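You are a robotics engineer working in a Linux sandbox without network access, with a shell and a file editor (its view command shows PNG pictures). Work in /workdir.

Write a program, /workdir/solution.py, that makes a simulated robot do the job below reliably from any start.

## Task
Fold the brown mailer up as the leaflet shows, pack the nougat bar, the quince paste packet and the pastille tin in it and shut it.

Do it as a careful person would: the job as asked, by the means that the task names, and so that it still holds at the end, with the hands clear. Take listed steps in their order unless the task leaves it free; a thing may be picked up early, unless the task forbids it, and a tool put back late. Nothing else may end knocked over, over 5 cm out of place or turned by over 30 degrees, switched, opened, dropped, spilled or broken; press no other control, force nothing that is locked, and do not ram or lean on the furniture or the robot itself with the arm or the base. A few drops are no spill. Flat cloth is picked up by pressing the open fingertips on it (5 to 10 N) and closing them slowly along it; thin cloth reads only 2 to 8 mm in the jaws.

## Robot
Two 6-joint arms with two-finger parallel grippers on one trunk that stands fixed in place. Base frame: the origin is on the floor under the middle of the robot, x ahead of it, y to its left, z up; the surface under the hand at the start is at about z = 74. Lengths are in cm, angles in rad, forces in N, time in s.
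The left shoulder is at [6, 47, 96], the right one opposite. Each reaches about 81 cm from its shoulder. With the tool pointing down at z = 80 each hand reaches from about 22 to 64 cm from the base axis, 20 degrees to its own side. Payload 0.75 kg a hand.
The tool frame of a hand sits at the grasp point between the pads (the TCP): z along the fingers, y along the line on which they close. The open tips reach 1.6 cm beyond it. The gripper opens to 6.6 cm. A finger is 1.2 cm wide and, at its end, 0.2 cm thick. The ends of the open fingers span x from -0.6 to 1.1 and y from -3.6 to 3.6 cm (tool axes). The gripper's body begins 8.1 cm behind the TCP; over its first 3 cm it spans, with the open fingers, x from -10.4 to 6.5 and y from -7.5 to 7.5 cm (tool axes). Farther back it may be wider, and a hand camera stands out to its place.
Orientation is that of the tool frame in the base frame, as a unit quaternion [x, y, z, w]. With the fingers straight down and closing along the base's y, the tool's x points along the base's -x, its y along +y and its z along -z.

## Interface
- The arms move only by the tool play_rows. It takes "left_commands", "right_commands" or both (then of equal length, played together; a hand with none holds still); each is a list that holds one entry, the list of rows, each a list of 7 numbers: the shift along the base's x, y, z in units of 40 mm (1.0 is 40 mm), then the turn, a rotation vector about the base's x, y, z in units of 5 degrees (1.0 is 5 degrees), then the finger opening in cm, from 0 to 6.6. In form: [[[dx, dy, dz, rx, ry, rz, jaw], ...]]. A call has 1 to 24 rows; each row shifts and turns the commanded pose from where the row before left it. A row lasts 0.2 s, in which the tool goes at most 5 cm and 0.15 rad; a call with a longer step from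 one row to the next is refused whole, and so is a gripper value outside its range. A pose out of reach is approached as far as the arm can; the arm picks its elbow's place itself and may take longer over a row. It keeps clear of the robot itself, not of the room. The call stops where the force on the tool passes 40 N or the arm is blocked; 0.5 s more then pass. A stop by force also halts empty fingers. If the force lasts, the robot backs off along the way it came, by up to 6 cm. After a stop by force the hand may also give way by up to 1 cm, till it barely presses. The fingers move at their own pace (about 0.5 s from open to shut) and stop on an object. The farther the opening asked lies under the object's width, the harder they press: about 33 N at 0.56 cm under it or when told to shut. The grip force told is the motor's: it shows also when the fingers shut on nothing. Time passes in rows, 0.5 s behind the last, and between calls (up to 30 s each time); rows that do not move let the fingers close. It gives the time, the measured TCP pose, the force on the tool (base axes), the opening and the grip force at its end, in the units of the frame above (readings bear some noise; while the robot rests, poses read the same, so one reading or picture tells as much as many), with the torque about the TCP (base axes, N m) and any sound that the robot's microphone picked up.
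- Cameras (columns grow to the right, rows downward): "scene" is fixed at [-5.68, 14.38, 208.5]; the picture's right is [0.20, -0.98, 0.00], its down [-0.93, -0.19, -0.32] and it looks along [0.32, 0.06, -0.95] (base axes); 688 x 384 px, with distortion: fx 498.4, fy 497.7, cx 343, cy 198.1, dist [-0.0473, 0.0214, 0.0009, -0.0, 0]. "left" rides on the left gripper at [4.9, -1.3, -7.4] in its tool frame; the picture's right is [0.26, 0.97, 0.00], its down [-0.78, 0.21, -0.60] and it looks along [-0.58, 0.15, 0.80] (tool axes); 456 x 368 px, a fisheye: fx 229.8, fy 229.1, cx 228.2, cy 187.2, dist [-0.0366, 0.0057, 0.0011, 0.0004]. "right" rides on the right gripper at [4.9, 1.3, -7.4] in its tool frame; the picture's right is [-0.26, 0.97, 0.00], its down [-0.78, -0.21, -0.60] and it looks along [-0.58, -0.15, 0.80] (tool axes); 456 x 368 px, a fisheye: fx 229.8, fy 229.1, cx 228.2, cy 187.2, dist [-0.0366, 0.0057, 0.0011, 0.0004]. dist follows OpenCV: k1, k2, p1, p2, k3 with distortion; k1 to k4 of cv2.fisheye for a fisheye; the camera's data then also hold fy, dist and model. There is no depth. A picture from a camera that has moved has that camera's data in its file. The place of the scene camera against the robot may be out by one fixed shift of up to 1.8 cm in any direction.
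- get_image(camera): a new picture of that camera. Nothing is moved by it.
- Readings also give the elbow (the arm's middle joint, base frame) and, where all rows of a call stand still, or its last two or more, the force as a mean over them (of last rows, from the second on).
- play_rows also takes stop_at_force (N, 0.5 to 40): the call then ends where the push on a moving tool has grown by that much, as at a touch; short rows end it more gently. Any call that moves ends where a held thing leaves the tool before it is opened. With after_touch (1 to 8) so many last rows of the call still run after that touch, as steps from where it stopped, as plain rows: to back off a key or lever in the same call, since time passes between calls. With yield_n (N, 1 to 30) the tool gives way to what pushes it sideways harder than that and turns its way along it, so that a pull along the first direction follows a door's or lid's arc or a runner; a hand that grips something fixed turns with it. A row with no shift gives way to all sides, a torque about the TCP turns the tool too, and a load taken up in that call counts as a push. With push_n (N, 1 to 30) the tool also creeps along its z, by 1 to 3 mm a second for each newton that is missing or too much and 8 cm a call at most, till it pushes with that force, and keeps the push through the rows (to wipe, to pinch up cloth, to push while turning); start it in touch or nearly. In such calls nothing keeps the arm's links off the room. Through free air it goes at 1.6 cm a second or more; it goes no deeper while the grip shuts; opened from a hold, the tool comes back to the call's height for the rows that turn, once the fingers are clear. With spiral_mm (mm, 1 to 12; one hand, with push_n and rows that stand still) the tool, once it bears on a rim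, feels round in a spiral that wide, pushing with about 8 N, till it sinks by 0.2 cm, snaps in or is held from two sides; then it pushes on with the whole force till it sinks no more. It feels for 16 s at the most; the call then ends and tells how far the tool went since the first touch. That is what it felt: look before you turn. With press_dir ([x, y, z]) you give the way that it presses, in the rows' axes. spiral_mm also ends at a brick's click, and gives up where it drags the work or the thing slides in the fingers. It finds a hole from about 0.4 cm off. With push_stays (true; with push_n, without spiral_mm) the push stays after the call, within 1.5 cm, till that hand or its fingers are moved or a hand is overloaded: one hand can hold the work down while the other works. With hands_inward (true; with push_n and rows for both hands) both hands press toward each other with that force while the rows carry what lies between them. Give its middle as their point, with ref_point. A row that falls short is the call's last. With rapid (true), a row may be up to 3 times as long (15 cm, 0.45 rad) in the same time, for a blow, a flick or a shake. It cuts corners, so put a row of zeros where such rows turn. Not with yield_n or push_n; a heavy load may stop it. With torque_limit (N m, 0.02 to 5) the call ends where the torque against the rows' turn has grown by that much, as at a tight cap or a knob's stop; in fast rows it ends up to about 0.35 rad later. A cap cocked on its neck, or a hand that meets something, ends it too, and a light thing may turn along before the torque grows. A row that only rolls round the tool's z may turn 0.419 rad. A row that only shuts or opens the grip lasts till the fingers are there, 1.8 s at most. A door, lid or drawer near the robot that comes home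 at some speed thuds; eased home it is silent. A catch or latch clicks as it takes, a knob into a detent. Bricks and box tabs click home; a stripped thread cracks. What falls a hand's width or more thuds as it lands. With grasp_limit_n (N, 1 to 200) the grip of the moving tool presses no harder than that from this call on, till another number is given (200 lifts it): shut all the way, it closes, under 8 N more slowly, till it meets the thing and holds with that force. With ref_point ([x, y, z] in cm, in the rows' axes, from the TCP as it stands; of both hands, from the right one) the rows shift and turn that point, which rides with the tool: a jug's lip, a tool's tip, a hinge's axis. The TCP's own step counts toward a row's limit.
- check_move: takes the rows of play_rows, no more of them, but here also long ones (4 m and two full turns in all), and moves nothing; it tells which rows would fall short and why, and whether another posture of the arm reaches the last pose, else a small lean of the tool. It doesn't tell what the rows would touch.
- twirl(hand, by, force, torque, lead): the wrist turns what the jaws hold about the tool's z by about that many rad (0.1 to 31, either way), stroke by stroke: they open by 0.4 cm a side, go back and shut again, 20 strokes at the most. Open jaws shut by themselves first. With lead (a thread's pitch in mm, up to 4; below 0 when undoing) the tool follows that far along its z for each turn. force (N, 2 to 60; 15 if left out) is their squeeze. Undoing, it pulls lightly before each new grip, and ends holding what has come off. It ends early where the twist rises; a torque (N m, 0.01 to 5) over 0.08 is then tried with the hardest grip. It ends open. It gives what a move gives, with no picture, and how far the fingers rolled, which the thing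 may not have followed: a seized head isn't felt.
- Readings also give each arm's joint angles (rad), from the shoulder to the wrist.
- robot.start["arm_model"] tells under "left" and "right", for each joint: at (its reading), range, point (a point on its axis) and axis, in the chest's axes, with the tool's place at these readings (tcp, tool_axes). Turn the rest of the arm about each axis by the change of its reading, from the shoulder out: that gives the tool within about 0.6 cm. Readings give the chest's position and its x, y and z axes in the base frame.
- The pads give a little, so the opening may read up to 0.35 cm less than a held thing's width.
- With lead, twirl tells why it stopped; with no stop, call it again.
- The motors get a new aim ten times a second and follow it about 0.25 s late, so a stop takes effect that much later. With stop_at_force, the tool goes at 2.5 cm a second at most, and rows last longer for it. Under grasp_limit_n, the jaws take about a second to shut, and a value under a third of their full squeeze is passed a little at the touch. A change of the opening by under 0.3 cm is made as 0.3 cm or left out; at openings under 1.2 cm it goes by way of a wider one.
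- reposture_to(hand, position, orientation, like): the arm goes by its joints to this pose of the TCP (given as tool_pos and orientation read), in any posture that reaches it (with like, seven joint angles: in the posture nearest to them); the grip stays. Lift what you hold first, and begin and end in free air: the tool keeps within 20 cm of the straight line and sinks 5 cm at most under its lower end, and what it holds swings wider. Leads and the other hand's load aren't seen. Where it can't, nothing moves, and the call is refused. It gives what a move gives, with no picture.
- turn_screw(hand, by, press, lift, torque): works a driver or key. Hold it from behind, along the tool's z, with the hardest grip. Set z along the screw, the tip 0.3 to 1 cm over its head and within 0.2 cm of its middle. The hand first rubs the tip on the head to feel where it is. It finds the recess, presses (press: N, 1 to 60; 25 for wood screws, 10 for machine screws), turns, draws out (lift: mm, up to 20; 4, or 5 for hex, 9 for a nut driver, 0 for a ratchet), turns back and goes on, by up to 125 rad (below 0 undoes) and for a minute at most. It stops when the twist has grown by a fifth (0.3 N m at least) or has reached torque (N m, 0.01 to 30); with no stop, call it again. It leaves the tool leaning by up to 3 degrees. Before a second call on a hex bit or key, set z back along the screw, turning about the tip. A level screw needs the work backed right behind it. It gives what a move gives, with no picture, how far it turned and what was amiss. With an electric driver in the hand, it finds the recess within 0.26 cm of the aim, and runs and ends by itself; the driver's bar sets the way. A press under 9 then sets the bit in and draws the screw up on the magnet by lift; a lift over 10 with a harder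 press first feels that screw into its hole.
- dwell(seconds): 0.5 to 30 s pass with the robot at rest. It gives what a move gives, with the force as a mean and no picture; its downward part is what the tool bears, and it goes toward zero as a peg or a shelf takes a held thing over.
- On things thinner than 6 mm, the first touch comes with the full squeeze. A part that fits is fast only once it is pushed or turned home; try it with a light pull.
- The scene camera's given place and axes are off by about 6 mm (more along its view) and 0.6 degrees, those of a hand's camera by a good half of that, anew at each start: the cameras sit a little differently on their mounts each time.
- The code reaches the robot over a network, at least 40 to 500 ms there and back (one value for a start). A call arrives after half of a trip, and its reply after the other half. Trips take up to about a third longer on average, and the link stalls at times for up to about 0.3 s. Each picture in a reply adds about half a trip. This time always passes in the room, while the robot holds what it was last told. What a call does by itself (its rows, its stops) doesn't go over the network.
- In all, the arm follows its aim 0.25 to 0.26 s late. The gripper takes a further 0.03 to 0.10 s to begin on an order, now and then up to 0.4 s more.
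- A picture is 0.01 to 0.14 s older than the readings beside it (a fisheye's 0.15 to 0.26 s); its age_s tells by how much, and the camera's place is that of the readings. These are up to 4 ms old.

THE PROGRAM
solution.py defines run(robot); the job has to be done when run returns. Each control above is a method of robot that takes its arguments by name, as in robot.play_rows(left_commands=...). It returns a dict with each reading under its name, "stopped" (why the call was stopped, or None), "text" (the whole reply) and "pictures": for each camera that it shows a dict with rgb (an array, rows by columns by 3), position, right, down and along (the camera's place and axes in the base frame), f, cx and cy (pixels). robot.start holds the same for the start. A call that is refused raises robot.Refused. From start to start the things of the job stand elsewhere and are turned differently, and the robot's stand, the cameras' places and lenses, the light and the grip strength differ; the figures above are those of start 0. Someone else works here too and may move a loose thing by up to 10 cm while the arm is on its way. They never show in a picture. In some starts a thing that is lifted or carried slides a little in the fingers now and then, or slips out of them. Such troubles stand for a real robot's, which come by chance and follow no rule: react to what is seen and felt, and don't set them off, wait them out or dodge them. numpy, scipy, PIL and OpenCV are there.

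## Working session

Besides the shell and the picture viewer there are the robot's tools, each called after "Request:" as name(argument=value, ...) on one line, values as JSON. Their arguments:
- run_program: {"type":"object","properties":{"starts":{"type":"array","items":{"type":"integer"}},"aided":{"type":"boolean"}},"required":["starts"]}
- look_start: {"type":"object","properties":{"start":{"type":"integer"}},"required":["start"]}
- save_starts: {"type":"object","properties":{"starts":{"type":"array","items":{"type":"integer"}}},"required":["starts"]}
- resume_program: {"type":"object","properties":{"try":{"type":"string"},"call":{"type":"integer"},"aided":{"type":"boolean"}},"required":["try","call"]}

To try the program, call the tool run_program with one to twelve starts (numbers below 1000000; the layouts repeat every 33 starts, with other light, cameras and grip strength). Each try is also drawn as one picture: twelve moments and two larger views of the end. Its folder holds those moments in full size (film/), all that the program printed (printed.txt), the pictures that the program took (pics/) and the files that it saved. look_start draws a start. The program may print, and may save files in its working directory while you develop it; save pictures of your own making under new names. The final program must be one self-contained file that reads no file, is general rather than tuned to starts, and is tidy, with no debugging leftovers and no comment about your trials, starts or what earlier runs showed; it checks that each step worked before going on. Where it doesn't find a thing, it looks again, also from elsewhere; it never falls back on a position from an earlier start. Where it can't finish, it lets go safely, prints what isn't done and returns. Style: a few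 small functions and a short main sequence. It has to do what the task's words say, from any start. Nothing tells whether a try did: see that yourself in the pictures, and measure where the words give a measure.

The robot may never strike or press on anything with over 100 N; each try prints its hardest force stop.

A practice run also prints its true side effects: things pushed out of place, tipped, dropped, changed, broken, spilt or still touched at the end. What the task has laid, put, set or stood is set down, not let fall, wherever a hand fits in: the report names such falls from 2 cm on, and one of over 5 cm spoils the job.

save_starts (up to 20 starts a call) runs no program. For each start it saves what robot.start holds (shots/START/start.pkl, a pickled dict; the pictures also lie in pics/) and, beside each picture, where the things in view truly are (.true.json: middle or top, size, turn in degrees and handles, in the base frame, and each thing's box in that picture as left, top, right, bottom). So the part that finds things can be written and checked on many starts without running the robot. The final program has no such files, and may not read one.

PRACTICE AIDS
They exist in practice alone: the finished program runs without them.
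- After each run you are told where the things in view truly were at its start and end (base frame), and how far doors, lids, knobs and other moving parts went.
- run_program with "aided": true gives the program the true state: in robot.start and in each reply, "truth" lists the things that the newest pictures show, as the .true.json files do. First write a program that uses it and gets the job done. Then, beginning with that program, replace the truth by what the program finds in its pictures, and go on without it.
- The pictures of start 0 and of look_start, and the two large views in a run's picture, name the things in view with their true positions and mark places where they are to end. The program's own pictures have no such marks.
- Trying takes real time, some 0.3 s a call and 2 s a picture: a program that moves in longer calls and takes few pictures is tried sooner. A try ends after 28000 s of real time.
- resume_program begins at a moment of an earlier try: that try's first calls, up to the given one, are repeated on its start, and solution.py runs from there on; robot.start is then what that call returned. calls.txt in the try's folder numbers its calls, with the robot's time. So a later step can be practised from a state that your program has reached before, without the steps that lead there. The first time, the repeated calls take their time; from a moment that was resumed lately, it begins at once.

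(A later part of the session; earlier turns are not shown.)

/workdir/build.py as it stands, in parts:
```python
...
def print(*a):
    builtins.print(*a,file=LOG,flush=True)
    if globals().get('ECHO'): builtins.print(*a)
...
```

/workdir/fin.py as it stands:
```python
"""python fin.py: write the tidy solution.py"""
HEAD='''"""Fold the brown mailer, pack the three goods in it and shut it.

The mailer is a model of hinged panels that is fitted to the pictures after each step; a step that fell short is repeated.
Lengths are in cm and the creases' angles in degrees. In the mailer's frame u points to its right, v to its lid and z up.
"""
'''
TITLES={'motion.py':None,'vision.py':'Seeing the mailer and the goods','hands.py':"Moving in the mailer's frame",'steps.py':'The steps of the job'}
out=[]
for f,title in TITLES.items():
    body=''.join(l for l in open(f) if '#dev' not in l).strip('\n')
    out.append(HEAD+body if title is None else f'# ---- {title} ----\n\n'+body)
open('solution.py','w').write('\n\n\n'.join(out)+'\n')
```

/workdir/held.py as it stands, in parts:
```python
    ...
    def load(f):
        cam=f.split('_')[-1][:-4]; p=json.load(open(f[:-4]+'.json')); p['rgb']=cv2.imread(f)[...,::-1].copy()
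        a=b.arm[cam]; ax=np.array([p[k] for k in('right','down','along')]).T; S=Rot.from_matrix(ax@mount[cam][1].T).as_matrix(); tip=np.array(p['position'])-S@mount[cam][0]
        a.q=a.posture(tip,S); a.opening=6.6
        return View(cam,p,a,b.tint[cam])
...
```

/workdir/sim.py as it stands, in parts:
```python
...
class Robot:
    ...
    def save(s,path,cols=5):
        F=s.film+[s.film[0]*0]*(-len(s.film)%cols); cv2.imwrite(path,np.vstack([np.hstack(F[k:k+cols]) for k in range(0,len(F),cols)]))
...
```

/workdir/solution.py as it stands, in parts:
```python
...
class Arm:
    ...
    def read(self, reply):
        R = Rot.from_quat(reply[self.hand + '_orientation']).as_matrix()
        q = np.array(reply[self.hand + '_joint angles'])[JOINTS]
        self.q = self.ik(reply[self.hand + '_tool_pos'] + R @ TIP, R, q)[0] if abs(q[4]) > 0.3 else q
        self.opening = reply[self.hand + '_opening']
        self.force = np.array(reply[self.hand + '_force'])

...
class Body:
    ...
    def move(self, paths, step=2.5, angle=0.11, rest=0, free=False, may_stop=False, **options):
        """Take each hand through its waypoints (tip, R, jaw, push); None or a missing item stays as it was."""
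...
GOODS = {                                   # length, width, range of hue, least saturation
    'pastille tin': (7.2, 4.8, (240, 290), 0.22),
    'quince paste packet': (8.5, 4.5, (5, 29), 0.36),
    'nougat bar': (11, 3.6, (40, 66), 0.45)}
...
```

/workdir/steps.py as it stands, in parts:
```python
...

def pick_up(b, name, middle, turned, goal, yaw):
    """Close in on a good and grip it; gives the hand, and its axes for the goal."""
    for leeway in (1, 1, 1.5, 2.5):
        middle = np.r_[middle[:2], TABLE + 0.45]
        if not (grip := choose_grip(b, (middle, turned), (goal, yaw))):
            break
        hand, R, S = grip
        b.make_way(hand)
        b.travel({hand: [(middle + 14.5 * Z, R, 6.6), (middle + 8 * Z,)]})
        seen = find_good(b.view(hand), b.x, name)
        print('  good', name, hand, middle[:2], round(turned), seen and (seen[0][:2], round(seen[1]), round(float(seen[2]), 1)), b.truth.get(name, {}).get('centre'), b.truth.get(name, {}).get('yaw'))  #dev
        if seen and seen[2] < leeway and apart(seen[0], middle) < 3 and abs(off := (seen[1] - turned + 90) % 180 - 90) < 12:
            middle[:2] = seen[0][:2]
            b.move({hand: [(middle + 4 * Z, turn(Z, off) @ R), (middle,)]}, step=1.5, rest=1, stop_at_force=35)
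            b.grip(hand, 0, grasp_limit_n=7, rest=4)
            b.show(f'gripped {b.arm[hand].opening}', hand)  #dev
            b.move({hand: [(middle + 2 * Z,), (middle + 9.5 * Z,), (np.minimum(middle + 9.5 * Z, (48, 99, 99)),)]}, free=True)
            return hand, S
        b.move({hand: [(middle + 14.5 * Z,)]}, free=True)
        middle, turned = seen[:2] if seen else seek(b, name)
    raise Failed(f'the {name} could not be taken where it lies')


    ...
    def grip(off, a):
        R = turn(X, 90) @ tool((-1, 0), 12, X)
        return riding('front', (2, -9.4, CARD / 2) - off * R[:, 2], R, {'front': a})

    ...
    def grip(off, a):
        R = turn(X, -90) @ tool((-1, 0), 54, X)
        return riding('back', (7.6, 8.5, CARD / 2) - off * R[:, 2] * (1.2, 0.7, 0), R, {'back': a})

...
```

Request:
resume_program(try="061_start398", call=434)

```text
start 398: the program ran to its end; ended at 773 s after 7 calls; force stops 2, the hardest at 40 N; side effects: treat pastilles is still touched; picture: runs/062_start398/film.png
truly, at the start (base frame, cm): brown mailer middle [30.7, 9.2, 74.1], turned -84.0 degrees; nougat bar middle [34.6, 50.5, 74.8], turned -110.0 degrees; brown mailer inside top [31.1, 9.2, 74.3], turned -84.0 degrees; quince paste packet middle [29.5, -19.5, 74.8], turned 104.0 degrees; pastille tin middle [45.3, 51.6, 74.8], turned 9.0 degrees; brown mailer front wall middle [21.9, 8.3, 74.1], turned to 0.0 degrees (shut 90.0, open 0.0); brown mailer right outer wall middle [31.9, -3.3, 74.1], turned to -0.0 degrees (shut 90.0, open 0.0); brown mailer right front ear middle [23.1, -3.1, 74.1], turned to -0.0 degrees (shut 90.0, open 0.0); brown mailer right wall top middle [32.3, -6.9, 74.1], turned to 0.0 degrees (shut 90.0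, open 0.0); brown mailer back wall middle [39.6, 10.1, 74.1], turned to -0.0 degrees (shut 90.0, open 0.0); brown mailer right back ear middle [40.6, -1.4, 74.1], turned to 0.0 degrees (shut 90.0, open 0.0); brown mailer right inner wall middle [32.7, -10.4, 74.1], turned to 0.0 degrees (shut 90.0, open 0.0); brown mailer left front ear middle [20.8, 19.8, 74.1], turned to -0.0 degrees (shut 90.0, open 0.0); brown mailer left outer wall middle [29.4, 21.7, 74.1], turned to -0.0 degrees (shut 90.0, open 0.0); brown mailer left back ear middle [38.3, 21.5, 74.1], turned to 0.0 degrees (shut 90.0, open 0.0); brown mailer left wall top middle [29.1, 25.3, 74.1], turned to 0.0 degrees (shut 90.0, open 0.0)
truly, at the end (base frame, cm): brown mailer middle [33.0, -0.9, 74.1], turned -91.0 degrees; nougat bar middle [33.2, -0.9, 75.1], turned -91.0 degrees; brown mailer inside top [33.4, -0.9, 74.3], turned -91.0 degrees; quince paste packet middle [32.9, -1.5, 76.7], turned -91.0 degrees; pastille tin middle [44.7, 51.2, 81.4], turned 8.0 degrees; leaflet middle [68.2, 43.5, 87.3], turned -90.0 degrees; brown mailer right lid wing middle [42.5, -11.6, 84.5], turned to 2.0 degrees (shut 90.0, open 0.0); brown mailer right wall top middle [32.9, -9.9, 80.6], turned to 92.0 degrees (shut 90.0, open 0.0); brown mailer right outer wall middle [32.9, -10.2, 77.4], turned to 89.6 degrees (shut 90.0, open 0.0); brown mailer right inner wall middle [32.9, -9.5, 77.4], turned to 87.4 degrees (shut 90.0, open 0.0); brown mailer tuck flap middle [48.8, -1.1, 90.2], turned to 0.0 degrees (shut 90.0, open 0.0); brown mailer lid middle [42.8, -1.0, 84.4], turned to -45.6 degrees (shut 90.0, open 0.0); brown mailer left lid wing middle [42.7, 9.5, 84.7], turned to 8.7 degrees (shut 90.0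, open 0.0); brown mailer back wall middle [38.7, -1.0, 77.4], turned to 89.1 degrees (shut 90.0, open 0.0); brown mailer front wall middle [27.3, -0.7, 77.4], turned to 89.2 degrees (shut 90.0, open 0.0); brown mailer left back ear middle [36.4, 8.1, 77.3], turned to 89.5 degrees (shut 90.0, open 0.0)
truly, parts that move: brown mailer front wall turns from 90 (shut) to 0 (open) degrees: 0 at the start, 0 to 146.8 on the way, 89.2 at the end; brown mailer right outer wall turns from 90 (shut) to 0 (open) degrees: -0 at the start, -0 to 92.9 on the way, 89.6 at the end; brown mailer right front ear turns from 90 (shut) to 0 (open) degrees: -0 at the start, -27.9 to 169.6 on the way, 89.5 at the end; brown mailer right wall top turns from 90 (shut) to 0 (open) degrees: 0 at the start, -0.2 to 98.1 on the way, 92 at the end; brown mailer back wall turns from 90 (shut) to 0 (open) degrees: -0 at the start, -0 to 137.1 on the way, 89.1 at the end; brown mailer right back ear turns from 90 (shut) to 0 (open) degrees: 0 at the start, -4.6 to 161.9 on the way, 89.5 at the end; brown mailer right inner wall turns from 90 (shut) to 0 (open) degrees: 0 at the start, 0 to 106.6 on the way, 87.4 at the end; brown mailer left front ear turns from 90 (shut) to 0 (open) degrees: -0 at the start, -27.9 to 158.4 on the way, 89.5 at the end
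down 760.9 [45.85, 51.39, 75.73] [-1.6, 0.3, 13.7] 6.59 0.0 None
grip 767.5 [45.86, 51.42, 75.73] [-1.7, -0.2, 15.4] 6.17 4.1 None
rise 769.6 [45.86, 51.38, 75.74] [-4.3, -0.8, 6.8] 5.46 2.6 None
rise 771.1 [45.69, 51.34, 75.72] [2.5, 0.9, 2.6] 4.77 6.7 None
lift 772.6 [45.18, 51.19, 82.27] [-0.4, 0.0, -6.8] 4.77 5.9 None
```

```bash
cd /workdir && python fin.py && cmp solution.py old/c22b/solution.py && echo restored; cat runs/062_start398/printed.txt; sed -n '376,395p' runs/061_start398/calls.txt | awk '{printf "%s:%s:%s  ",$1,$2,substr($4,1,4)}'
```

```text
restored
down 760.9 [45.85, 51.39, 75.73] [-1.6, 0.3, 13.7] 6.59 0.0 None
grip 767.5 [45.86, 51.42, 75.73] [-1.7, -0.2, 15.4] 6.17 4.1 None
rise 769.6 [45.86, 51.38, 75.74] [-4.3, -0.8, 6.8] 5.46 2.6 None
rise 771.1 [45.69, 51.34, 75.72] [2.5, 0.9, 2.6] 4.77 6.7 None
lift 772.6 [45.18, 51.19, 82.27] [-0.4, 0.0, -6.8] 4.77 5.9 None
376:661.4:play  377:665.0:play  378:665.1:get_  379:669.7:play  380:674.2:play  381:675.9:play  382:678.7:play  383:678.7:get_  384:678.9:get_  385:679.0:get_  386:679.4:get_  387:682.1:play  388:684.3:play  389:685.3:play  390:687.1:play  391:687.2:get_  392:687.4:get_  393:687.6:get_  394:693.2:play  395:695.2:play  
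```

```bash
cd /workdir && python - <<'E'
def sub(f,a,b):
    s=open(f).read(); assert s.count(a)==1,(f,a); open(f,'w').write(s.replace(a,b))
sub('steps.py','''def pick_up(b, name, middle, turned, goal, yaw):''','''def close_on(b, name, hand, middle):
    """Grip a good lightly. Fingertips that bear on the table do not close, so the hand rises till they have."""
    b.grip(hand, 0, grasp_limit_n=7, rest=4)
    for rise in (0.3, 0.6, 0.9, 1.2):
        if b.arm[hand].opening > GOODS[name][1] + 0.25:
            b.move({hand: [(middle + rise * Z,)]}, rest=6)


def pick_up(b, name, middle, turned, goal, yaw):''')
sub('steps.py','''            b.grip(hand, 0, grasp_limit_n=7, rest=4)
            b.show''','''            close_on(b, name, hand, middle)
            b.show''')
E
python fin.py && python -c "import solution" && diff solution.py old/c22b/solution.py; sed -n '358,381p' runs/061_start398/calls.txt | awk '{printf "%s:%s:%s  ",$1,$2,substr($4,1,4)}'; python - <<'E'
from PIL import Image
import json
d='/workdir/runs/061_start398/pics/'
W=Image.new('RGB',(456*3,368))
for i,n in enumerate(('380_left','385_left','389_left')):
    W.paste(Image.open(d+n+'.png').convert('RGB'),(456*i,0)); j=json.load(open(d+n+'.json')); print(n,j['position'],j['along'])
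W.save('/workdir/v398b.png')
E
```

```text
885,892d884
< def close_on(b, name, hand, middle):
<     """Grip a good lightly. Fingertips that bear on the table do not close, so the hand rises till they have."""
<     b.grip(hand, 0, grasp_limit_n=7, rest=4)
<     for rise in (0.3, 0.6, 0.9, 1.2):
<         if b.arm[hand].opening > GOODS[name][1] + 0.25:
<             b.move({hand: [(middle + rise * Z,)]}, rest=6)
< 
< 
906c898
<             close_on(b, name, hand, middle)
---
>             b.grip(hand, 0, grasp_limit_n=7, rest=4)
358:632.1:play  359:633.1:play  360:634.5:play  361:634.6:get_  362:638.9:play  363:639.6:play  364:640.6:play  365:642.0:play  366:643.4:play  367:648.9:play  368:652.7:play  369:652.8:get_  370:652.9:get_  371:653.0:get_  372:653.4:get_  373:653.6:get_  374:653.8:get_  375:659.4:play  376:661.4:play  377:665.0:play  378:665.1:get_  379:669.7:play  380:674.2:play  381:675.9:play  380_left [27.42, 20.94, 97.05] [0.5836, -0.1728, -0.7934]
385_left [35.03, 48.9, 91.22] [0.0775, 0.6281, -0.7742]
389_left [34.37, 45.98, 90.9] [0.0793, 0.6265, -0.7754]
```

View /workdir/v398b.png

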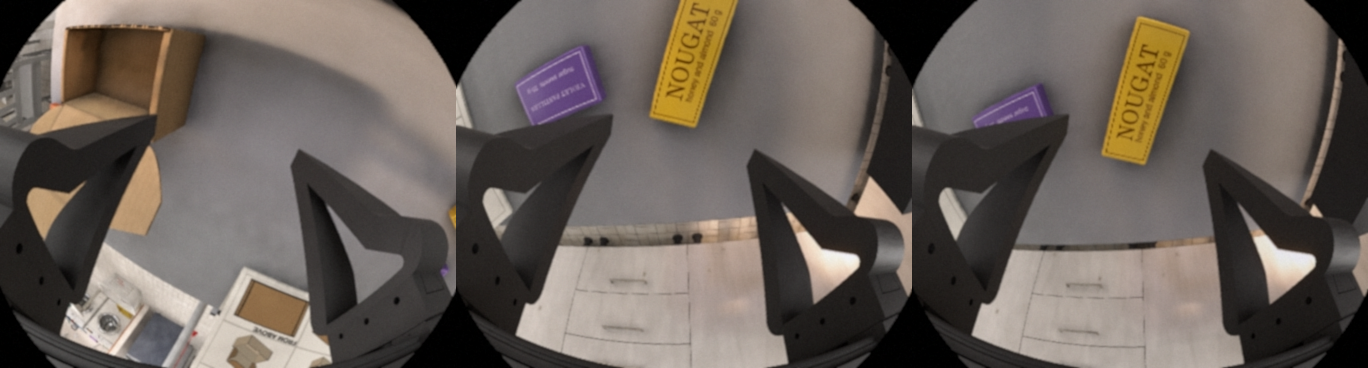

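```bash
cd /workdir && mkdir -p old/c22c && cp motion.py vision.py hands.py steps.py solution.py old/c22c/ && grep -c "#dev" solution.py; ls runs | grep -E "start(431|432|434|435|437|438|442|444|448|452|458)$"
```

```text
0
```

Request:
run_program(starts=[398,431,432,434,435,437,438,442,444,448,452,458])

```text
start 398: the program ran to its end; ended at 1075 s after 581 calls; force stops 3, the hardest at 40 N; side effects: none; picture: runs/063_start398/film.png
truly, at the start (base frame, cm): brown mailer middle [30.7, 9.2, 74.1], turned -84.0 degrees; nougat bar middle [34.6, 50.5, 74.8], turned -110.0 degrees; brown mailer inside top [31.1, 9.2, 74.3], turned -84.0 degrees; quince paste packet middle [29.5, -19.5, 74.8], turned 104.0 degrees; pastille tin middle [45.3, 51.6, 74.8], turned 9.0 degrees; brown mailer front wall middle [21.9, 8.3, 74.1], turned to 0.0 degrees (shut 90.0, open 0.0); brown mailer right outer wall middle [31.9, -3.3, 74.1], turned to -0.0 degrees (shut 90.0, open 0.0); brown mailer right front ear middle [23.1, -3.1, 74.1], turned to -0.0 degrees (shut 90.0, open 0.0); brown mailer right wall top middle [32.3, -6.9, 74.1], turned to 0.0 degrees (shut 90.0, open 0.0); brown mailer back wall middle [39.6, 10.1, 74.1], turned to -0.0 degrees (shut 90.0, open 0.0); brown mailer right back ear middle [40.6, -1.4, 74.1], turned to 0.0 degrees (shut 90.0, open 0.0); brown mailer right inner wall middle [32.7, -10.4, 74.1], turned to 0.0 degrees (shut 90.0, open 0.0); brown mailer left front ear middle [20.8, 19.8, 74.1], turned to -0.0 degrees (shut 90.0, open 0.0); brown mailer left outer wall middle [29.4, 21.7, 74.1], turned to -0.0 degrees (shut 90.0, open 0.0); brown mailer left back ear middle [38.3, 21.5, 74.1], turned to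 0.0 degrees (shut 90.0, open 0.0); brown mailer left wall top middle [29.1, 25.3, 74.1], turned to 0.0 degrees (shut 90.0, open 0.0)
truly, at the end (base frame, cm): brown mailer right wall top middle [32.9, -9.9, 80.6], turned to 93.1 degrees (shut 90.0, open 0.0); brown mailer left wall top middle [34.4, 8.1, 80.6], turned to 93.1 degrees (shut 90.0, open 0.0); brown mailer right outer wall middle [32.9, -10.2, 77.4], turned to 89.6 degrees (shut 90.0, open 0.0); brown mailer left outer wall middle [34.4, 8.4, 77.4], turned to 89.6 degrees (shut 90.0, open 0.0); brown mailer right inner wall middle [32.9, -9.5, 77.4], turned to 86.2 degrees (shut 90.0, open 0.0); brown mailer right lid wing middle [33.1, -8.5, 78.1], turned to 103.3 degrees (shut 90.0, open 0.0); brown mailer left inner wall middle [34.4, 7.7, 77.4], turned to 86.3 degrees (shut 90.0, open 0.0); brown mailer left lid wing middle [34.4, 6.7, 78.1], turned to 103.1 degrees (shut 90.0, open 0.0); brown mailer lid middle [33.7, -0.9, 80.4], turned to 91.2 degrees (shut 90.0, open 0.0); brown mailer front wall middle [28.0, -0.4, 77.4], turned to 89.2 degrees (shut 90.0, open 0.0); brown mailer tuck flap middle [28.3, -0.5, 77.3], turned to 88.4 degrees (shut 90.0, open 0.0); brown mailer back wall middle [39.2, -1.4, 77.4], turned to 91.2 degrees (shut 90.0, open 0.0); leaflet middle [68.2, 43.5, 87.3], turned -90.0 degrees
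truly, parts that move: brown mailer front wall turns from 90 (shut) to 0 (open) degrees: 0 at the start, 0 to 147.5 on the way, 89.2 at the end; brown mailer right outer wall turns from 90 (shut) to 0 (open) degrees: -0 at the start, -0.1 to 91.4 on the way, 89.6 at the end; brown mailer right front ear turns from 90 (shut) to 0 (open) degrees: -0 at the start, -29.7 to 172 on the way, 89.5 at the end; brown mailer right wall top turns from 90 (shut) to 0 (open) degrees: 0 at the start, -0.3 to 98.1 on the way, 93.1 at the end; brown mailer back wall turns from 90 (shut) to 0 (open) degrees: -0 at the start, -0.1 to 137.9 on the way, 91.2 at the end; brown mailer right back ear turns from 90 (shut) to 0 (open) degrees: 0 at the start, -6.1 to 171.5 on the way, 89.5 at the end; brown mailer right inner wall turns from 90 (shut) to 0 (open) degrees: 0 at the start, 0 to 107.8 on the way, 86.2 at the end; brown mailer left front ear turns from 90 (shut) to 0 (open) degrees: -0 at the start, -29.7 to 160 on the way, 89.5 at the end
crease the front wall: not far enough
fold the right ears: not far enough
fold the right ears: not far enough
fold the right ears: not far enough
the pastille tin is not in the fingers
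The mailer is folded, packed and shut.

start 431: the program ran to its end; ended at 927 s after 495 calls; force stops 0; side effects: none; picture: runs/063_start431/film.png
truly, at the start (base frame, cm): brown mailer middle [30.7, 9.2, 74.1], turned -84.0 degrees; nougat bar middle [34.6, 50.5, 74.8], turned -110.0 degrees; brown mailer inside top [31.1, 9.2, 74.3], turned -84.0 degrees; quince paste packet middle [29.5, -19.5, 74.8], turned 104.0 degrees; pastille tin middle [45.3, 51.6, 74.8], turned 9.0 degrees; brown mailer right outer wall middle [31.9, -3.3, 74.1], turned to -0.0 degrees (shut 90.0, open 0.0); brown mailer right front ear middle [23.1, -3.1, 74.1], turned to -0.0 degrees (shut 90.0, open 0.0); brown mailer front wall middle [21.9, 8.3, 74.1], turned to 0.0 degrees (shut 90.0, open 0.0); brown mailer right wall top middle [32.3, -6.9, 74.1], turned to 0.0 degrees (shut 90.0, open 0.0); brown mailer right back ear middle [40.6, -1.4, 74.1], turned to 0.0 degrees (shut 90.0, open 0.0); brown mailer back wall middle [39.6, 10.1, 74.1], turned to -0.0 degrees (shut 90.0, open 0.0); brown mailer right inner wall middle [32.7, -10.4, 74.1], turned to 0.0 degrees (shut 90.0, open 0.0); brown mailer left front ear middle [20.8, 19.8, 74.1], turned to -0.0 degrees (shut 90.0, open 0.0); brown mailer left outer wall middle [29.4, 21.7, 74.1], turned to -0.0 degrees (shut 90.0, open 0.0); brown mailer left back ear middle [38.3, 21.5, 74.1], turned to 0.0 degrees (shut 90.0, open 0.0); brown mailer right lid wing middle [49.3, 0.4, 74.1], turned to 0.0 degrees (shut 90.0, open 0.0)
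truly, at the end (base frame, cm): brown mailer middle [33.8, -0.9, 74.1], turned -95.0 degrees; brown mailer left wall top middle [34.5, 8.0, 80.6], turned to 93.2 degrees (shut 90.0, open 0.0); brown mailer right wall top middle [33.0, -9.9, 80.6], turned to 93.3 degrees (shut 90.0, open 0.0); brown mailer left outer wall middle [34.6, 8.4, 77.4], turned to 89.6 degrees (shut 90.0, open 0.0); brown mailer right outer wall middle [33.0, -10.3, 77.4], turned to 89.6 degrees (shut 90.0, open 0.0); brown mailer left inner wall middle [34.5, 7.7, 77.4], turned to 86.2 degrees (shut 90.0, open 0.0); brown mailer left lid wing middle [34.5, 6.7, 78.1], turned to 103.1 degrees (shut 90.0, open 0.0); brown mailer right inner wall middle [33.0, -9.6, 77.4], turned to 86.1 degrees (shut 90.0, open 0.0); brown mailer right lid wing middle [33.2, -8.6, 78.1], turned to 103.2 degrees (shut 90.0, open 0.0); brown mailer lid middle [33.8, -0.9, 80.4], turned to 91.2 degrees (shut 90.0, open 0.0); brown mailer front wall middle [28.1, -0.5, 77.4], turned to 89.2 degrees (shut 90.0, open 0.0); brown mailer tuck flap middle [28.4, -0.5, 77.3], turned to 88.4 degrees (shut 90.0, open 0.0); brown mailer back wall middle [39.3, -1.4, 77.4], turned to 91.2 degrees (shut 90.0, open 0.0); leaflet middle [68.2, 43.5, 87.3], turned -90.0 degrees
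truly, parts that move: brown mailer right outer wall turns from 90 (shut) to 0 (open) degrees: -0 at the start, -0 to 93.3 on the way, 89.6 at the end; brown mailer right front ear turns from 90 (shut) to 0 (open) degrees: -0 at the start, -33.5 to 172 on the way, 89.5 at the end; brown mailer front wall turns from 90 (shut) to 0 (open) degrees: 0 at the start, 0 to 148.3 on the way, 89.2 at the end; brown mailer right wall top turns from 90 (shut) to 0 (open) degrees: 0 at the start, -0.1 to 98 on the way, 93.3 at the end; brown mailer right back ear turns from 90 (shut) to 0 (open) degrees: 0 at the start, -4.2 to 169.9 on the way, 89.5 at the end; brown mailer back wall turns from 90 (shut) to 0 (open) degrees: -0 at the start, -0.1 to 136.8 on the way, 91.2 at the end; brown mailer right inner wall turns from 90 (shut) to 0 (open) degrees: 0 at the start, 0 to 100.3 on the way, 86.1 at the end; brown mailer left front ear turns from 90 (shut) to 0 (open) degrees: -0 at the start, -33.5 to 159.6 on the way, 89.5 at the end
the quince paste packet is not in the fingers
The mailer is folded, packed and shut.

start 432: the program ran to its end; ended at 880 s after 453 calls; force stops 0; side effects: none; picture: runs/063_start432/film.png
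truly, at the start (base frame, cm): brown mailer middle [27.5, 10.9, 74.1], turned -89.0 degrees; nougat bar middle [30.6, 43.1, 74.8], turned -17.0 degrees; brown mailer inside top [27.9, 10.9, 74.3], turned -89.0 degrees; quince paste packet middle [32.4, -21.1, 74.8], turned 86.0 degrees; pastille tin middle [31.7, 55.2, 74.8], turned 125.0 degrees; brown mailer right outer wall middle [27.7, -1.7, 74.1], turned to -0.0 degrees (shut 90.0, open 0.0); brown mailer right wall top middle [27.7, -5.3, 74.1], turned to 0.0 degrees (shut 90.0, open 0.0); brown mailer right back ear middle [36.4, -0.5, 74.1], turned to 0.0 degrees (shut 90.0, open 0.0); brown mailer right front ear middle [18.9, -0.7, 74.1], turned to -0.0 degrees (shut 90.0, open 0.0); brown mailer back wall middle [36.4, 11.0, 74.1], turned to -0.0 degrees (shut 90.0, open 0.0); brown mailer right inner wall middle [27.8, -8.8, 74.1], turned to 0.0 degrees (shut 90.0, open 0.0); brown mailer front wall middle [18.6, 10.7, 74.1], turned to 0.0 degrees (shut 90.0, open 0.0); brown mailer right lid wing middle [45.3, 0.5, 74.1], turned to 0.0 degrees (shut 90.0, open 0.0); brown mailer left inner wall middle [27.2, 30.6, 74.1], turned to 0.0 degrees (shut 90.0, open 0.0); brown mailer lid middle [45.1, 11.1, 74.1], turned to -0.0 degrees (shut 90.0, open 0.0); brown mailer left wall top middle [27.2, 27.1, 74.1], turned to 0.0 degrees (shut 90.0, open 0.0)
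truly, at the end (base frame, cm): brown mailer middle [33.6, -1.4, 74.1], turned -93.0 degrees; brown mailer right wall top middle [33.2, -10.4, 80.6], turned to 93.5 degrees (shut 90.0, open 0.0); brown mailer left wall top middle [34.0, 7.6, 80.6], turned to 93.1 degrees (shut 90.0, open 0.0); brown mailer right outer wall middle [33.1, -10.8, 77.4], turned to 89.6 degrees (shut 90.0, open 0.0); brown mailer left outer wall middle [34.0, 7.9, 77.4], turned to 89.6 degrees (shut 90.0, open 0.0); brown mailer right inner wall middle [33.2, -10.0, 77.4], turned to 85.9 degrees (shut 90.0, open 0.0); brown mailer right lid wing middle [33.3, -9.1, 78.1], turned to 103.2 degrees (shut 90.0, open 0.0); brown mailer left inner wall middle [34.0, 7.2, 77.4], turned to 86.3 degrees (shut 90.0, open 0.0); brown mailer left lid wing middle [34.0, 6.2, 78.1], turned to 103.1 degrees (shut 90.0, open 0.0); brown mailer lid middle [33.6, -1.4, 80.4], turned to 91.2 degrees (shut 90.0, open 0.0); brown mailer tuck flap middle [28.2, -1.2, 77.3], turned to 88.4 degrees (shut 90.0, open 0.0); brown mailer front wall middle [27.9, -1.2, 77.4], turned to 89.2 degrees (shut 90.0, open 0.0); brown mailer back wall middle [39.2, -1.7, 77.4], turned to 91.2 degrees (shut 90.0, open 0.0); leaflet middle [64.8, 46.4, 87.3], turned -85.0 degrees
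truly, parts that move: brown mailer right outer wall turns from 90 (shut) to 0 (open) degrees: -0 at the start, -0 to 91.4 on the way, 89.6 at the end; brown mailer right wall top turns from 90 (shut) to 0 (open) degrees: 0 at the start, -0.1 to 97.9 on the way, 93.5 at the end; brown mailer right back ear turns from 90 (shut) to 0 (open) degrees: 0 at the start, -4.4 to 166.1 on the way, 89.5 at the end; brown mailer right front ear turns from 90 (shut) to 0 (open) degrees: -0 at the start, -27.9 to 168.5 on the way, 89.5 at the end; brown mailer back wall turns from 90 (shut) to 0 (open) degrees: -0 at the start, -0 to 137 on the way, 91.2 at the end; brown mailer right inner wall turns from 90 (shut) to 0 (open) degrees: 0 at the start, 0 to 104.7 on the way, 85.9 at the end; brown mailer front wall turns from 90 (shut) to 0 (open) degrees: 0 at the start, 0 to 146.8 on the way, 89.2 at the end; brown mailer right lid wing turns from 90 (shut) to 0 (open) degrees: 0 at the start, -3.8 to 172 on the way, 103.2 at the end
The mailer is folded, packed and shut.

start 434: the program ran to its end; ended at 1061 s after 476 calls; force stops 0; side effects: none; picture: runs/063_start434/film.png
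truly, at the start (base frame, cm): brown mailer middle [27.2, 13.0, 74.1], turned -120.0 degrees; nougat bar middle [39.8, 40.5, 74.8], turned -30.0 degrees; brown mailer inside top [27.6, 12.8, 74.3], turned -120.0 degrees; quince paste packet middle [31.6, -19.3, 74.8], turned -135.0 degrees; pastille tin middle [36.6, 57.2, 74.8], turned -84.0 degrees; brown mailer right back ear middle [29.0, -1.3, 74.1], turned to 0.0 degrees (shut 90.0, open 0.0); brown mailer right outer wall middle [20.9, 2.1, 74.1], turned to -0.0 degrees (shut 90.0, open 0.0); brown mailer back wall middle [34.9, 8.5, 74.1], turned to -0.0 degrees (shut 90.0, open 0.0); brown mailer right wall top middle [19.1, -1.0, 74.1], turned to 0.0 degrees (shut 90.0, open 0.0); brown mailer right lid wing middle [37.2, -5.0, 74.1], turned to 0.0 degrees (shut 90.0, open 0.0); brown mailer right inner wall middle [17.3, -4.0, 74.1], turned to 0.0 degrees (shut 90.0, open 0.0); brown mailer lid middle [42.5, 4.2, 74.1], turned to -0.0 degrees (shut 90.0, open 0.0); brown mailer front wall middle [19.5, 17.5, 74.1], turned to 0.0 degrees (shut 90.0, open 0.0); brown mailer left back ear middle [40.6, 18.6, 74.1], turned to 0.0 degrees (shut 90.0, open 0.0); brown mailer left outer wall middle [33.5, 23.9, 74.1], turned to -0.0 degrees (shut 90.0, open 0.0); brown mailer tuck flap middle [49.7, 0.0, 74.1], turned to -0.0 degrees (shut 90.0, open 0.0)
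truly, at the end (base frame, cm): brown mailer right wall top middle [33.7, -10.0, 80.6], turned to 93.2 degrees (shut 90.0, open 0.0); brown mailer left wall top middle [34.6, 8.0, 80.6], turned to 93.6 degrees (shut 90.0, open 0.0); brown mailer right outer wall middle [33.6, -10.4, 77.4], turned to 89.6 degrees (shut 90.0, open 0.0); brown mailer left outer wall middle [34.6, 8.3, 77.4], turned to 89.6 degrees (shut 90.0, open 0.0); brown mailer right inner wall middle [33.7, -9.7, 77.4], turned to 86.2 degrees (shut 90.0, open 0.0); brown mailer right lid wing middle [33.8, -8.7, 78.1], turned to 103.3 degrees (shut 90.0, open 0.0); brown mailer left inner wall middle [34.6, 7.6, 77.4], turned to 85.7 degrees (shut 90.0, open 0.0); brown mailer left lid wing middle [34.6, 6.6, 78.1], turned to 103.1 degrees (shut 90.0, open 0.0); brown mailer lid middle [34.2, -1.0, 80.4], turned to 91.2 degrees (shut 90.0, open 0.0); brown mailer tuck flap middle [28.7, -0.8, 77.3], turned to 88.4 degrees (shut 90.0, open 0.0); brown mailer front wall middle [28.4, -0.7, 77.4], turned to 89.2 degrees (shut 90.0, open 0.0); brown mailer back wall middle [39.7, -1.3, 77.4], turned to 91.2 degrees (shut 90.0, open 0.0); leaflet middle [67.4, 47.0, 87.3], turned -90.0 degrees
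truly, parts that move: brown mailer right back ear turns from 90 (shut) to 0 (open) degrees: 0 at the start, -0.2 to 161.7 on the way, 89.5 at the end; brown mailer right outer wall turns from 90 (shut) to 0 (open) degrees: -0 at the start, -0.1 to 94.6 on the way, 89.6 at the end; brown mailer back wall turns from 90 (shut) to 0 (open) degrees: -0 at the start, -0 to 134.2 on the way, 91.2 at the end; brown mailer right wall top turns from 90 (shut) to 0 (open) degrees: 0 at the start, -0.2 to 98.2 on the way, 93.2 at the end; brown mailer right lid wing turns from 90 (shut) to 0 (open) degrees: 0 at the start, -4.4 to 172 on the way, 103.3 at the end; brown mailer right inner wall turns from 90 (shut) to 0 (open) degrees: 0 at the start, 0 to 108.9 on the way, 86.2 at the end; brown mailer lid turns from 90 (shut) to 0 (open) degrees: -0 at the start, -80.2 to 91.3 on the way, 91.2 at the end; brown mailer front wall turns from 90 (shut) to 0 (open) degrees: 0 at the start, 0 to 149.4 on the way, 89.2 at the end
crease the front wall: not far enough
The mailer is folded, packed and shut.

start 435: the program ran to its end; ended at 929 s after 497 calls; force stops 0; side effects: none; picture: runs/063_start435/film.png
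truly, at the start (base frame, cm): brown mailer middle [34.0, 12.4, 74.1], turned -94.0 degrees; nougat bar middle [26.1, 46.5, 74.8], turned 12.0 degrees; brown mailer inside top [34.4, 12.4, 74.3], turned -94.0 degrees; quince paste packet middle [24.4, -17.4, 74.8], turned -137.0 degrees; pastille tin middle [40.6, 44.3, 74.8], turned 46.0 degrees; brown mailer right outer wall middle [33.2, -0.1, 74.1], turned to -0.0 degrees (shut 90.0, open 0.0); brown mailer right front ear middle [24.5, 1.5, 74.1], turned to -0.0 degrees (shut 90.0, open 0.0); brown mailer right wall top middle [33.0, -3.7, 74.1], turned to 0.0 degrees (shut 90.0, open 0.0); brown mailer right inner wall middle [32.7, -7.2, 74.1], turned to 0.0 degrees (shut 90.0, open 0.0); brown mailer front wall middle [25.1, 13.0, 74.1], turned to 0.0 degrees (shut 90.0, open 0.0); brown mailer right back ear middle [42.0, 0.4, 74.1], turned to 0.0 degrees (shut 90.0, open 0.0); brown mailer left inner wall middle [35.3, 32.1, 74.1], turned to 0.0 degrees (shut 90.0, open 0.0); brown mailer back wall middle [42.9, 11.9, 74.1], turned to -0.0 degrees (shut 90.0, open 0.0); brown mailer left wall top middle [35.0, 28.6, 74.1], turned to 0.0 degrees (shut 90.0, open 0.0); brown mailer left outer wall middle [34.8, 25.0, 74.1], turned to -0.0 degrees (shut 90.0, open 0.0); brown mailer right lid wing middle [51.0, 0.7, 74.1], turned to 0.0 degrees (shut 90.0, open 0.0)
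truly, at the end (base frame, cm): brown mailer right wall top middle [33.9, -9.8, 80.6], turned to 93.3 degrees (shut 90.0, open 0.0); brown mailer left wall top middle [35.8, 8.1, 80.6], turned to 93.1 degrees (shut 90.0, open 0.0); brown mailer right outer wall middle [33.8, -10.1, 77.4], turned to 89.6 degrees (shut 90.0, open 0.0); brown mailer right inner wall middle [33.9, -9.4, 77.4], turned to 86.0 degrees (shut 90.0, open 0.0); brown mailer left outer wall middle [35.8, 8.5, 77.4], turned to 89.6 degrees (shut 90.0, open 0.0); brown mailer right lid wing middle [34.1, -8.4, 78.1], turned to 103.3 degrees (shut 90.0, open 0.0); brown mailer left inner wall middle [35.7, 7.8, 77.4], turned to 86.3 degrees (shut 90.0, open 0.0); brown mailer left lid wing middle [35.7, 6.8, 78.1], turned to 103.1 degrees (shut 90.0, open 0.0); brown mailer lid middle [34.8, -0.8, 80.4], turned to 91.2 degrees (shut 90.0, open 0.0); brown mailer front wall middle [29.1, -0.2, 77.4], turned to 89.2 degrees (shut 90.0, open 0.0); brown mailer tuck flap middle [29.4, -0.3, 77.3], turned to 88.4 degrees (shut 90.0, open 0.0); brown mailer back wall middle [40.4, -1.4, 77.4], turned to 91.2 degrees (shut 90.0, open 0.0); leaflet middle [69.3, 43.2, 87.3], turned -90.0 degrees
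truly, parts that move: brown mailer right outer wall turns from 90 (shut) to 0 (open) degrees: -0 at the start, -0 to 92.7 on the way, 89.6 at the end; brown mailer right front ear turns from 90 (shut) to 0 (open) degrees: -0 at the start, -34.1 to 172 on the way, 89.5 at the end; brown mailer right wall top turns from 90 (shut) to 0 (open) degrees: 0 at the start, -0.2 to 98.1 on the way, 93.3 at the end; brown mailer right inner wall turns from 90 (shut) to 0 (open) degrees: 0 at the start, 0 to 100.1 on the way, 86 at the end; brown mailer front wall turns from 90 (shut) to 0 (open) degrees: 0 at the start, 0 to 148.5 on the way, 89.2 at the end; brown mailer right back ear turns from 90 (shut) to 0 (open) degrees: 0 at the start, -5.3 to 170.5 on the way, 89.5 at the end; brown mailer left inner wall turns from 90 (shut) to 0 (open) degrees: 0 at the start, 0 to 100.3 on the way, 86.3 at the end; brown mailer back wall turns from 90 (shut) to 0 (open) degrees: -0 at the start, -0 to 137.5 on the way, 91.2 at the end
the pastille tin is not in the fingers
The mailer is folded, packed and shut.

start 437: the program ran to its end; ended at 984 s after 512 calls; force stops 0; side effects: none; picture: runs/063_start437/film.png
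truly, at the start (base frame, cm): brown mailer middle [25.5, 13.0, 74.1], turned -78.0 degrees; nougat bar middle [27.1, 49.9, 74.8], turned 117.0 degrees; brown mailer inside top [25.9, 13.1, 74.3], turned -78.0 degrees; quince paste packet middle [44.4, -8.5, 74.8], turned 132.0 degrees; pastille tin middle [35.3, 42.8, 74.8], turned -88.0 degrees; brown mailer right outer wall middle [28.0, 0.6, 74.1], turned to -0.0 degrees (shut 90.0, open 0.0); brown mailer right wall top middle [28.7, -2.9, 74.1], turned to 0.0 degrees (shut 90.0, open 0.0); brown mailer right back ear middle [36.4, 3.5, 74.1], turned to 0.0 degrees (shut 90.0, open 0.0); brown mailer right inner wall middle [29.4, -6.3, 74.1], turned to 0.0 degrees (shut 90.0, open 0.0); brown mailer right front ear middle [19.2, -0.1, 74.1], turned to -0.0 degrees (shut 90.0, open 0.0); brown mailer back wall middle [34.2, 14.8, 74.1], turned to -0.0 degrees (shut 90.0, open 0.0); brown mailer front wall middle [16.8, 11.2, 74.1], turned to 0.0 degrees (shut 90.0, open 0.0); brown mailer right lid wing middle [44.9, 6.2, 74.1], turned to 0.0 degrees (shut 90.0, open 0.0); brown mailer lid middle [42.8, 16.5, 74.1], turned to -0.0 degrees (shut 90.0, open 0.0); brown mailer left back ear middle [31.7, 26.0, 74.1], turned to 0.0 degrees (shut 90.0, open 0.0); brown mailer left outer wall middle [22.9, 25.3, 74.1], turned to -0.0 degrees (shut 90.0, open 0.0)
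truly, at the end (base frame, cm): brown mailer right wall top middle [34.4, -9.7, 80.6], turned to 93.1 degrees (shut 90.0, open 0.0); brown mailer left wall top middle [35.7, 8.3, 80.6], turned to 92.9 degrees (shut 90.0, open 0.0); brown mailer right outer wall middle [34.4, -10.0, 77.4], turned to 89.6 degrees (shut 90.0, open 0.0); brown mailer right inner wall middle [34.4, -9.3, 77.4], turned to 86.2 degrees (shut 90.0, open 0.0); brown mailer right lid wing middle [34.6, -8.3, 78.1], turned to 103.3 degrees (shut 90.0, open 0.0); brown mailer left outer wall middle [35.7, 8.7, 77.4], turned to 89.6 degrees (shut 90.0, open 0.0); brown mailer left inner wall middle [35.6, 7.9, 77.4], turned to 86.5 degrees (shut 90.0, open 0.0); brown mailer left lid wing middle [35.7, 7.0, 78.1], turned to 103.1 degrees (shut 90.0, open 0.0); brown mailer lid middle [35.1, -0.7, 80.4], turned to 91.2 degrees (shut 90.0, open 0.0); brown mailer tuck flap middle [29.7, -0.3, 77.3], turned to 88.4 degrees (shut 90.0, open 0.0); brown mailer front wall middle [29.4, -0.3, 77.4], turned to 89.2 degrees (shut 90.0, open 0.0); brown mailer back wall middle [40.6, -1.1, 77.4], turned to 91.2 degrees (shut 90.0, open 0.0); leaflet middle [66.5, 45.2, 87.3], turned -88.0 degrees
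truly, parts that move: brown mailer right outer wall turns from 90 (shut) to 0 (open) degrees: -0 at the start, -0 to 93.2 on the way, 89.6 at the end; brown mailer right wall top turns from 90 (shut) to 0 (open) degrees: 0 at the start, -0.2 to 98.1 on the way, 93.1 at the end; brown mailer right back ear turns from 90 (shut) to 0 (open) degrees: 0 at the start, -4.6 to 170.2 on the way, 89.5 at the end; brown mailer right inner wall turns from 90 (shut) to 0 (open) degrees: 0 at the start, 0 to 111 on the way, 86.2 at the end; brown mailer right front ear turns from 90 (shut) to 0 (open) degrees: -0 at the start, -37.7 to 172 on the way, 89.5 at the end; brown mailer back wall turns from 90 (shut) to 0 (open) degrees: -0 at the start, -0 to 137.1 on the way, 91.2 at the end; brown mailer front wall turns from 90 (shut) to 0 (open) degrees: 0 at the start, 0 to 149.3 on the way, 89.2 at the end; brown mailer right lid wing turns from 90 (shut) to 0 (open) degrees: 0 at the start, -3.3 to 172 on the way, 103.3 at the end
The mailer is folded, packed and shut.

start 438: the program ran to its end; ended at 963 s after 512 calls; force stops 1, the hardest at 40 N; side effects: none; picture: runs/063_start438/film.png
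truly, at the start (base frame, cm): brown mailer middle [24.7, 17.3, 74.1], turned -89.0 degrees; nougat bar middle [44.5, 47.6, 74.8], turned 109.0 degrees; brown mailer inside top [25.1, 17.3, 74.3], turned -89.0 degrees; quince paste packet middle [46.2, -20.4, 74.8], turned -150.0 degrees; pastille tin middle [49.4, 35.3, 74.8], turned 175.0 degrees; brown mailer right outer wall middle [24.8, 4.7, 74.1], turned to -0.0 degrees (shut 90.0, open 0.0); brown mailer right wall top middle [24.9, 1.2, 74.1], turned to 0.0 degrees (shut 90.0, open 0.0); brown mailer right back ear middle [33.6, 5.9, 74.1], turned to 0.0 degrees (shut 90.0, open 0.0); brown mailer right inner wall middle [24.9, -2.4, 74.1], turned to 0.0 degrees (shut 90.0, open 0.0); brown mailer right front ear middle [16.0, 5.7, 74.1], turned to -0.0 degrees (shut 90.0, open 0.0); brown mailer right lid wing middle [42.4, 6.9, 74.1], turned to 0.0 degrees (shut 90.0, open 0.0); brown mailer back wall middle [33.6, 17.4, 74.1], turned to -0.0 degrees (shut 90.0, open 0.0); brown mailer front wall middle [15.8, 17.2, 74.1], turned to -0.0 degrees (shut 90.0, open 0.0); brown mailer lid middle [42.3, 17.6, 74.1], turned to -0.0 degrees (shut 90.0, open 0.0); brown mailer left back ear middle [33.3, 28.9, 74.1], turned to 0.0 degrees (shut 90.0, open 0.0); brown mailer tuck flap middle [50.7, 17.7, 74.1], turned to -0.0 degrees (shut 90.0, open 0.0)
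truly, at the end (base frame, cm): brown mailer right wall top middle [32.7, -9.7, 80.6], turned to 93.1 degrees (shut 90.0, open 0.0); brown mailer left wall top middle [34.1, 8.3, 80.6], turned to 93.0 degrees (shut 90.0, open 0.0); brown mailer right outer wall middle [32.7, -10.1, 77.4], turned to 89.6 degrees (shut 90.0, open 0.0); brown mailer right inner wall middle [32.7, -9.3, 77.4], turned to 86.2 degrees (shut 90.0, open 0.0); brown mailer left outer wall middle [34.1, 8.6, 77.4], turned to 89.6 degrees (shut 90.0, open 0.0); brown mailer right lid wing middle [32.9, -8.4, 78.1], turned to 103.3 degrees (shut 90.0, open 0.0); brown mailer left inner wall middle [34.0, 7.9, 77.4], turned to 86.4 degrees (shut 90.0, open 0.0); brown mailer left lid wing middle [34.1, 6.9, 78.1], turned to 103.1 degrees (shut 90.0, open 0.0); brown mailer lid middle [33.4, -0.7, 80.4], turned to 91.2 degrees (shut 90.0, open 0.0); brown mailer front wall middle [27.7, -0.3, 77.4], turned to 89.2 degrees (shut 90.0, open 0.0); brown mailer tuck flap middle [28.0, -0.3, 77.3], turned to 88.4 degrees (shut 90.0, open 0.0); brown mailer back wall middle [38.9, -1.2, 77.4], turned to 91.2 degrees (shut 90.0, open 0.0); leaflet middle [66.9, 43.6, 87.3], turned -94.0 degrees
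truly, parts that move: brown mailer right outer wall turns from 90 (shut) to 0 (open) degrees: -0 at the start, -0 to 93.8 on the way, 89.6 at the end; brown mailer right wall top turns from 90 (shut) to 0 (open) degrees: 0 at the start, -0.1 to 98.1 on the way, 93.1 at the end; brown mailer right back ear turns from 90 (shut) to 0 (open) degrees: 0 at the start, -4.7 to 161.1 on the way, 89.5 at the end; brown mailer right inner wall turns from 90 (shut) to 0 (open) degrees: 0 at the start, 0 to 109.2 on the way, 86.2 at the end; brown mailer right front ear turns from 90 (shut) to 0 (open) degrees: -0 at the start, -40 to 172 on the way, 89.5 at the end; brown mailer right lid wing turns from 90 (shut) to 0 (open) degrees: 0 at the start, -2.9 to 172 on the way, 103.3 at the end; brown mailer back wall turns from 90 (shut) to 0 (open) degrees: -0 at the start, -0 to 137.2 on the way, 91.2 at the end; brown mailer front wall turns from 90 (shut) to 0 (open) degrees: -0 at the start, -0 to 149.9 on the way, 89.2 at the end
fold the right ears: not far enough
The mailer is folded, packed and shut.

start 442: the program ran to its end; ended at 924 s after 467 calls; force stops 0; side effects: none; picture: runs/063_start442/film.png
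truly, at the start (base frame, cm): brown mailer middle [28.9, 10.9, 74.1], turned -103.0 degrees; nougat bar middle [47.5, 36.9, 74.8], turned 97.0 degrees; brown mailer inside top [29.3, 10.8, 74.3], turned -103.0 degrees; quince paste packet middle [34.2, -18.3, 74.8], turned 140.0 degrees; pastille tin middle [27.9, 53.3, 74.8], turned 154.0 degrees; brown mailer right outer wall middle [26.1, -1.3, 74.1], turned to -0.0 degrees (shut 90.0, open 0.0); brown mailer right wall top middle [25.2, -4.8, 74.1], turned to 0.0 degrees (shut 90.0, open 0.0); brown mailer right back ear middle [34.8, -2.3, 74.1], turned to 0.0 degrees (shut 90.0, open 0.0); brown mailer right inner wall middle [24.4, -8.2, 74.1], turned to 0.0 degrees (shut 90.0, open 0.0); brown mailer right front ear middle [17.8, 1.8, 74.1], turned to -0.0 degrees (shut 90.0, open 0.0); brown mailer back wall middle [37.6, 8.9, 74.1], turned to -0.0 degrees (shut 90.0, open 0.0); brown mailer front wall middle [20.3, 13.0, 74.1], turned to 0.0 degrees (shut 90.0, open 0.0); brown mailer right lid wing middle [43.7, -3.4, 74.1], turned to 0.0 degrees (shut 90.0, open 0.0); brown mailer lid middle [46.1, 6.9, 74.1], turned to -0.0 degrees (shut 90.0, open 0.0); brown mailer left back ear middle [40.1, 20.1, 74.1], turned to 0.0 degrees (shut 90.0, open 0.0); brown mailer left outer wall middle [31.8, 23.2, 74.1], turned to -0.0 degrees (shut 90.0, open 0.0)
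truly, at the end (base frame, cm): brown mailer middle [32.7, -0.9, 74.1], turned -94.0 degrees; brown mailer right wall top middle [32.1, -9.9, 80.6], turned to 93.4 degrees (shut 90.0, open 0.0); brown mailer left wall top middle [33.4, 8.1, 80.6], turned to 93.1 degrees (shut 90.0, open 0.0); brown mailer right outer wall middle [32.1, -10.2, 77.4], turned to 89.6 degrees (shut 90.0, open 0.0); brown mailer left outer wall middle [33.4, 8.5, 77.4], turned to 89.6 degrees (shut 90.0, open 0.0); brown mailer right inner wall middle [32.1, -9.5, 77.4], turned to 86.0 degrees (shut 90.0, open 0.0); brown mailer right lid wing middle [32.3, -8.5, 78.1], turned to 103.2 degrees (shut 90.0, open 0.0); brown mailer left inner wall middle [33.3, 7.8, 77.4], turned to 86.3 degrees (shut 90.0, open 0.0); brown mailer left lid wing middle [33.4, 6.8, 78.1], turned to 103.1 degrees (shut 90.0, open 0.0); brown mailer lid middle [32.7, -0.9, 80.4], turned to 91.2 degrees (shut 90.0, open 0.0); brown mailer tuck flap middle [27.3, -0.5, 77.3], turned to 88.4 degrees (shut 90.0, open 0.0); brown mailer front wall middle [27.0, -0.5, 77.4], turned to 89.2 degrees (shut 90.0, open 0.0); brown mailer back wall middle [38.3, -1.3, 77.4], turned to 91.2 degrees (shut 90.0, open 0.0); leaflet middle [68.4, 44.4, 87.3], turned -88.0 degrees
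truly, parts that move: brown mailer right outer wall turns from 90 (shut) to 0 (open) degrees: -0 at the start, -0.1 to 92.2 on the way, 89.6 at the end; brown mailer right wall top turns from 90 (shut) to 0 (open) degrees: 0 at the start, -0.1 to 98 on the way, 93.4 at the end; brown mailer right back ear turns from 90 (shut) to 0 (open) degrees: 0 at the start, -4.5 to 167 on the way, 89.5 at the end; brown mailer right inner wall turns from 90 (shut) to 0 (open) degrees: 0 at the start, 0 to 99.4 on the way, 86 at the end; brown mailer right front ear turns from 90 (shut) to 0 (open) degrees: -0 at the start, -30.2 to 165.4 on the way, 90.2 at the end; brown mailer back wall turns from 90 (shut) to 0 (open) degrees: -0 at the start, -0 to 137.1 on the way, 91.2 at the end; brown mailer front wall turns from 90 (shut) to 0 (open) degrees: 0 at the start, 0 to 147.6 on the way, 89.2 at the end; brown mailer right lid wing turns from 90 (shut) to 0 (open) degrees: 0 at the start, -3.3 to 172 on the way, 103.2 at the end
The mailer is folded, packed and shut.

start 444: the program ran to its end; ended at 1100 s after 615 calls; force stops 1, the hardest at 40 N; side effects: none; picture: runs/063_start444/film.png
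truly, at the start (base frame, cm): brown mailer middle [24.4, 22.3, 74.1], turned -77.0 degrees; nougat bar middle [31.3, 44.1, 74.8], turned -113.0 degrees; brown mailer inside top [24.8, 22.3, 74.3], turned -77.0 degrees; quince paste packet middle [24.7, -19.1, 74.8], turned -62.0 degrees; pastille tin middle [45.0, 39.9, 74.8], turned -48.0 degrees; brown mailer right inner wall middle [28.8, 3.0, 74.1], turned to 0.0 degrees (shut 90.0, open 0.0); brown mailer right wall top middle [28.0, 6.5, 74.1], turned to 0.0 degrees (shut 90.0, open 0.0); brown mailer right outer wall middle [27.2, 10.0, 74.1], turned to -0.0 degrees (shut 90.0, open 0.0); brown mailer right front ear middle [18.4, 9.1, 74.1], turned to -0.0 degrees (shut 90.0, open 0.0); brown mailer right back ear middle [35.5, 13.0, 74.1], turned to 0.0 degrees (shut 90.0, open 0.0); brown mailer right lid wing middle [44.0, 15.9, 74.1], turned to 0.0 degrees (shut 90.0, open 0.0); brown mailer front wall middle [15.8, 20.3, 74.1], turned to -0.0 degrees (shut 90.0, open 0.0); brown mailer back wall middle [33.1, 24.3, 74.1], turned to -0.0 degrees (shut 90.0, open 0.0); brown mailer left back ear middle [30.4, 35.4, 74.1], turned to 0.0 degrees (shut 90.0, open 0.0); brown mailer left wall top middle [20.8, 38.0, 74.1], turned to 0.0 degrees (shut 90.0, open 0.0); brown mailer left inner wall middle [20.0, 41.5, 74.1], turned to 0.0 degrees (shut 90.0, open 0.0)
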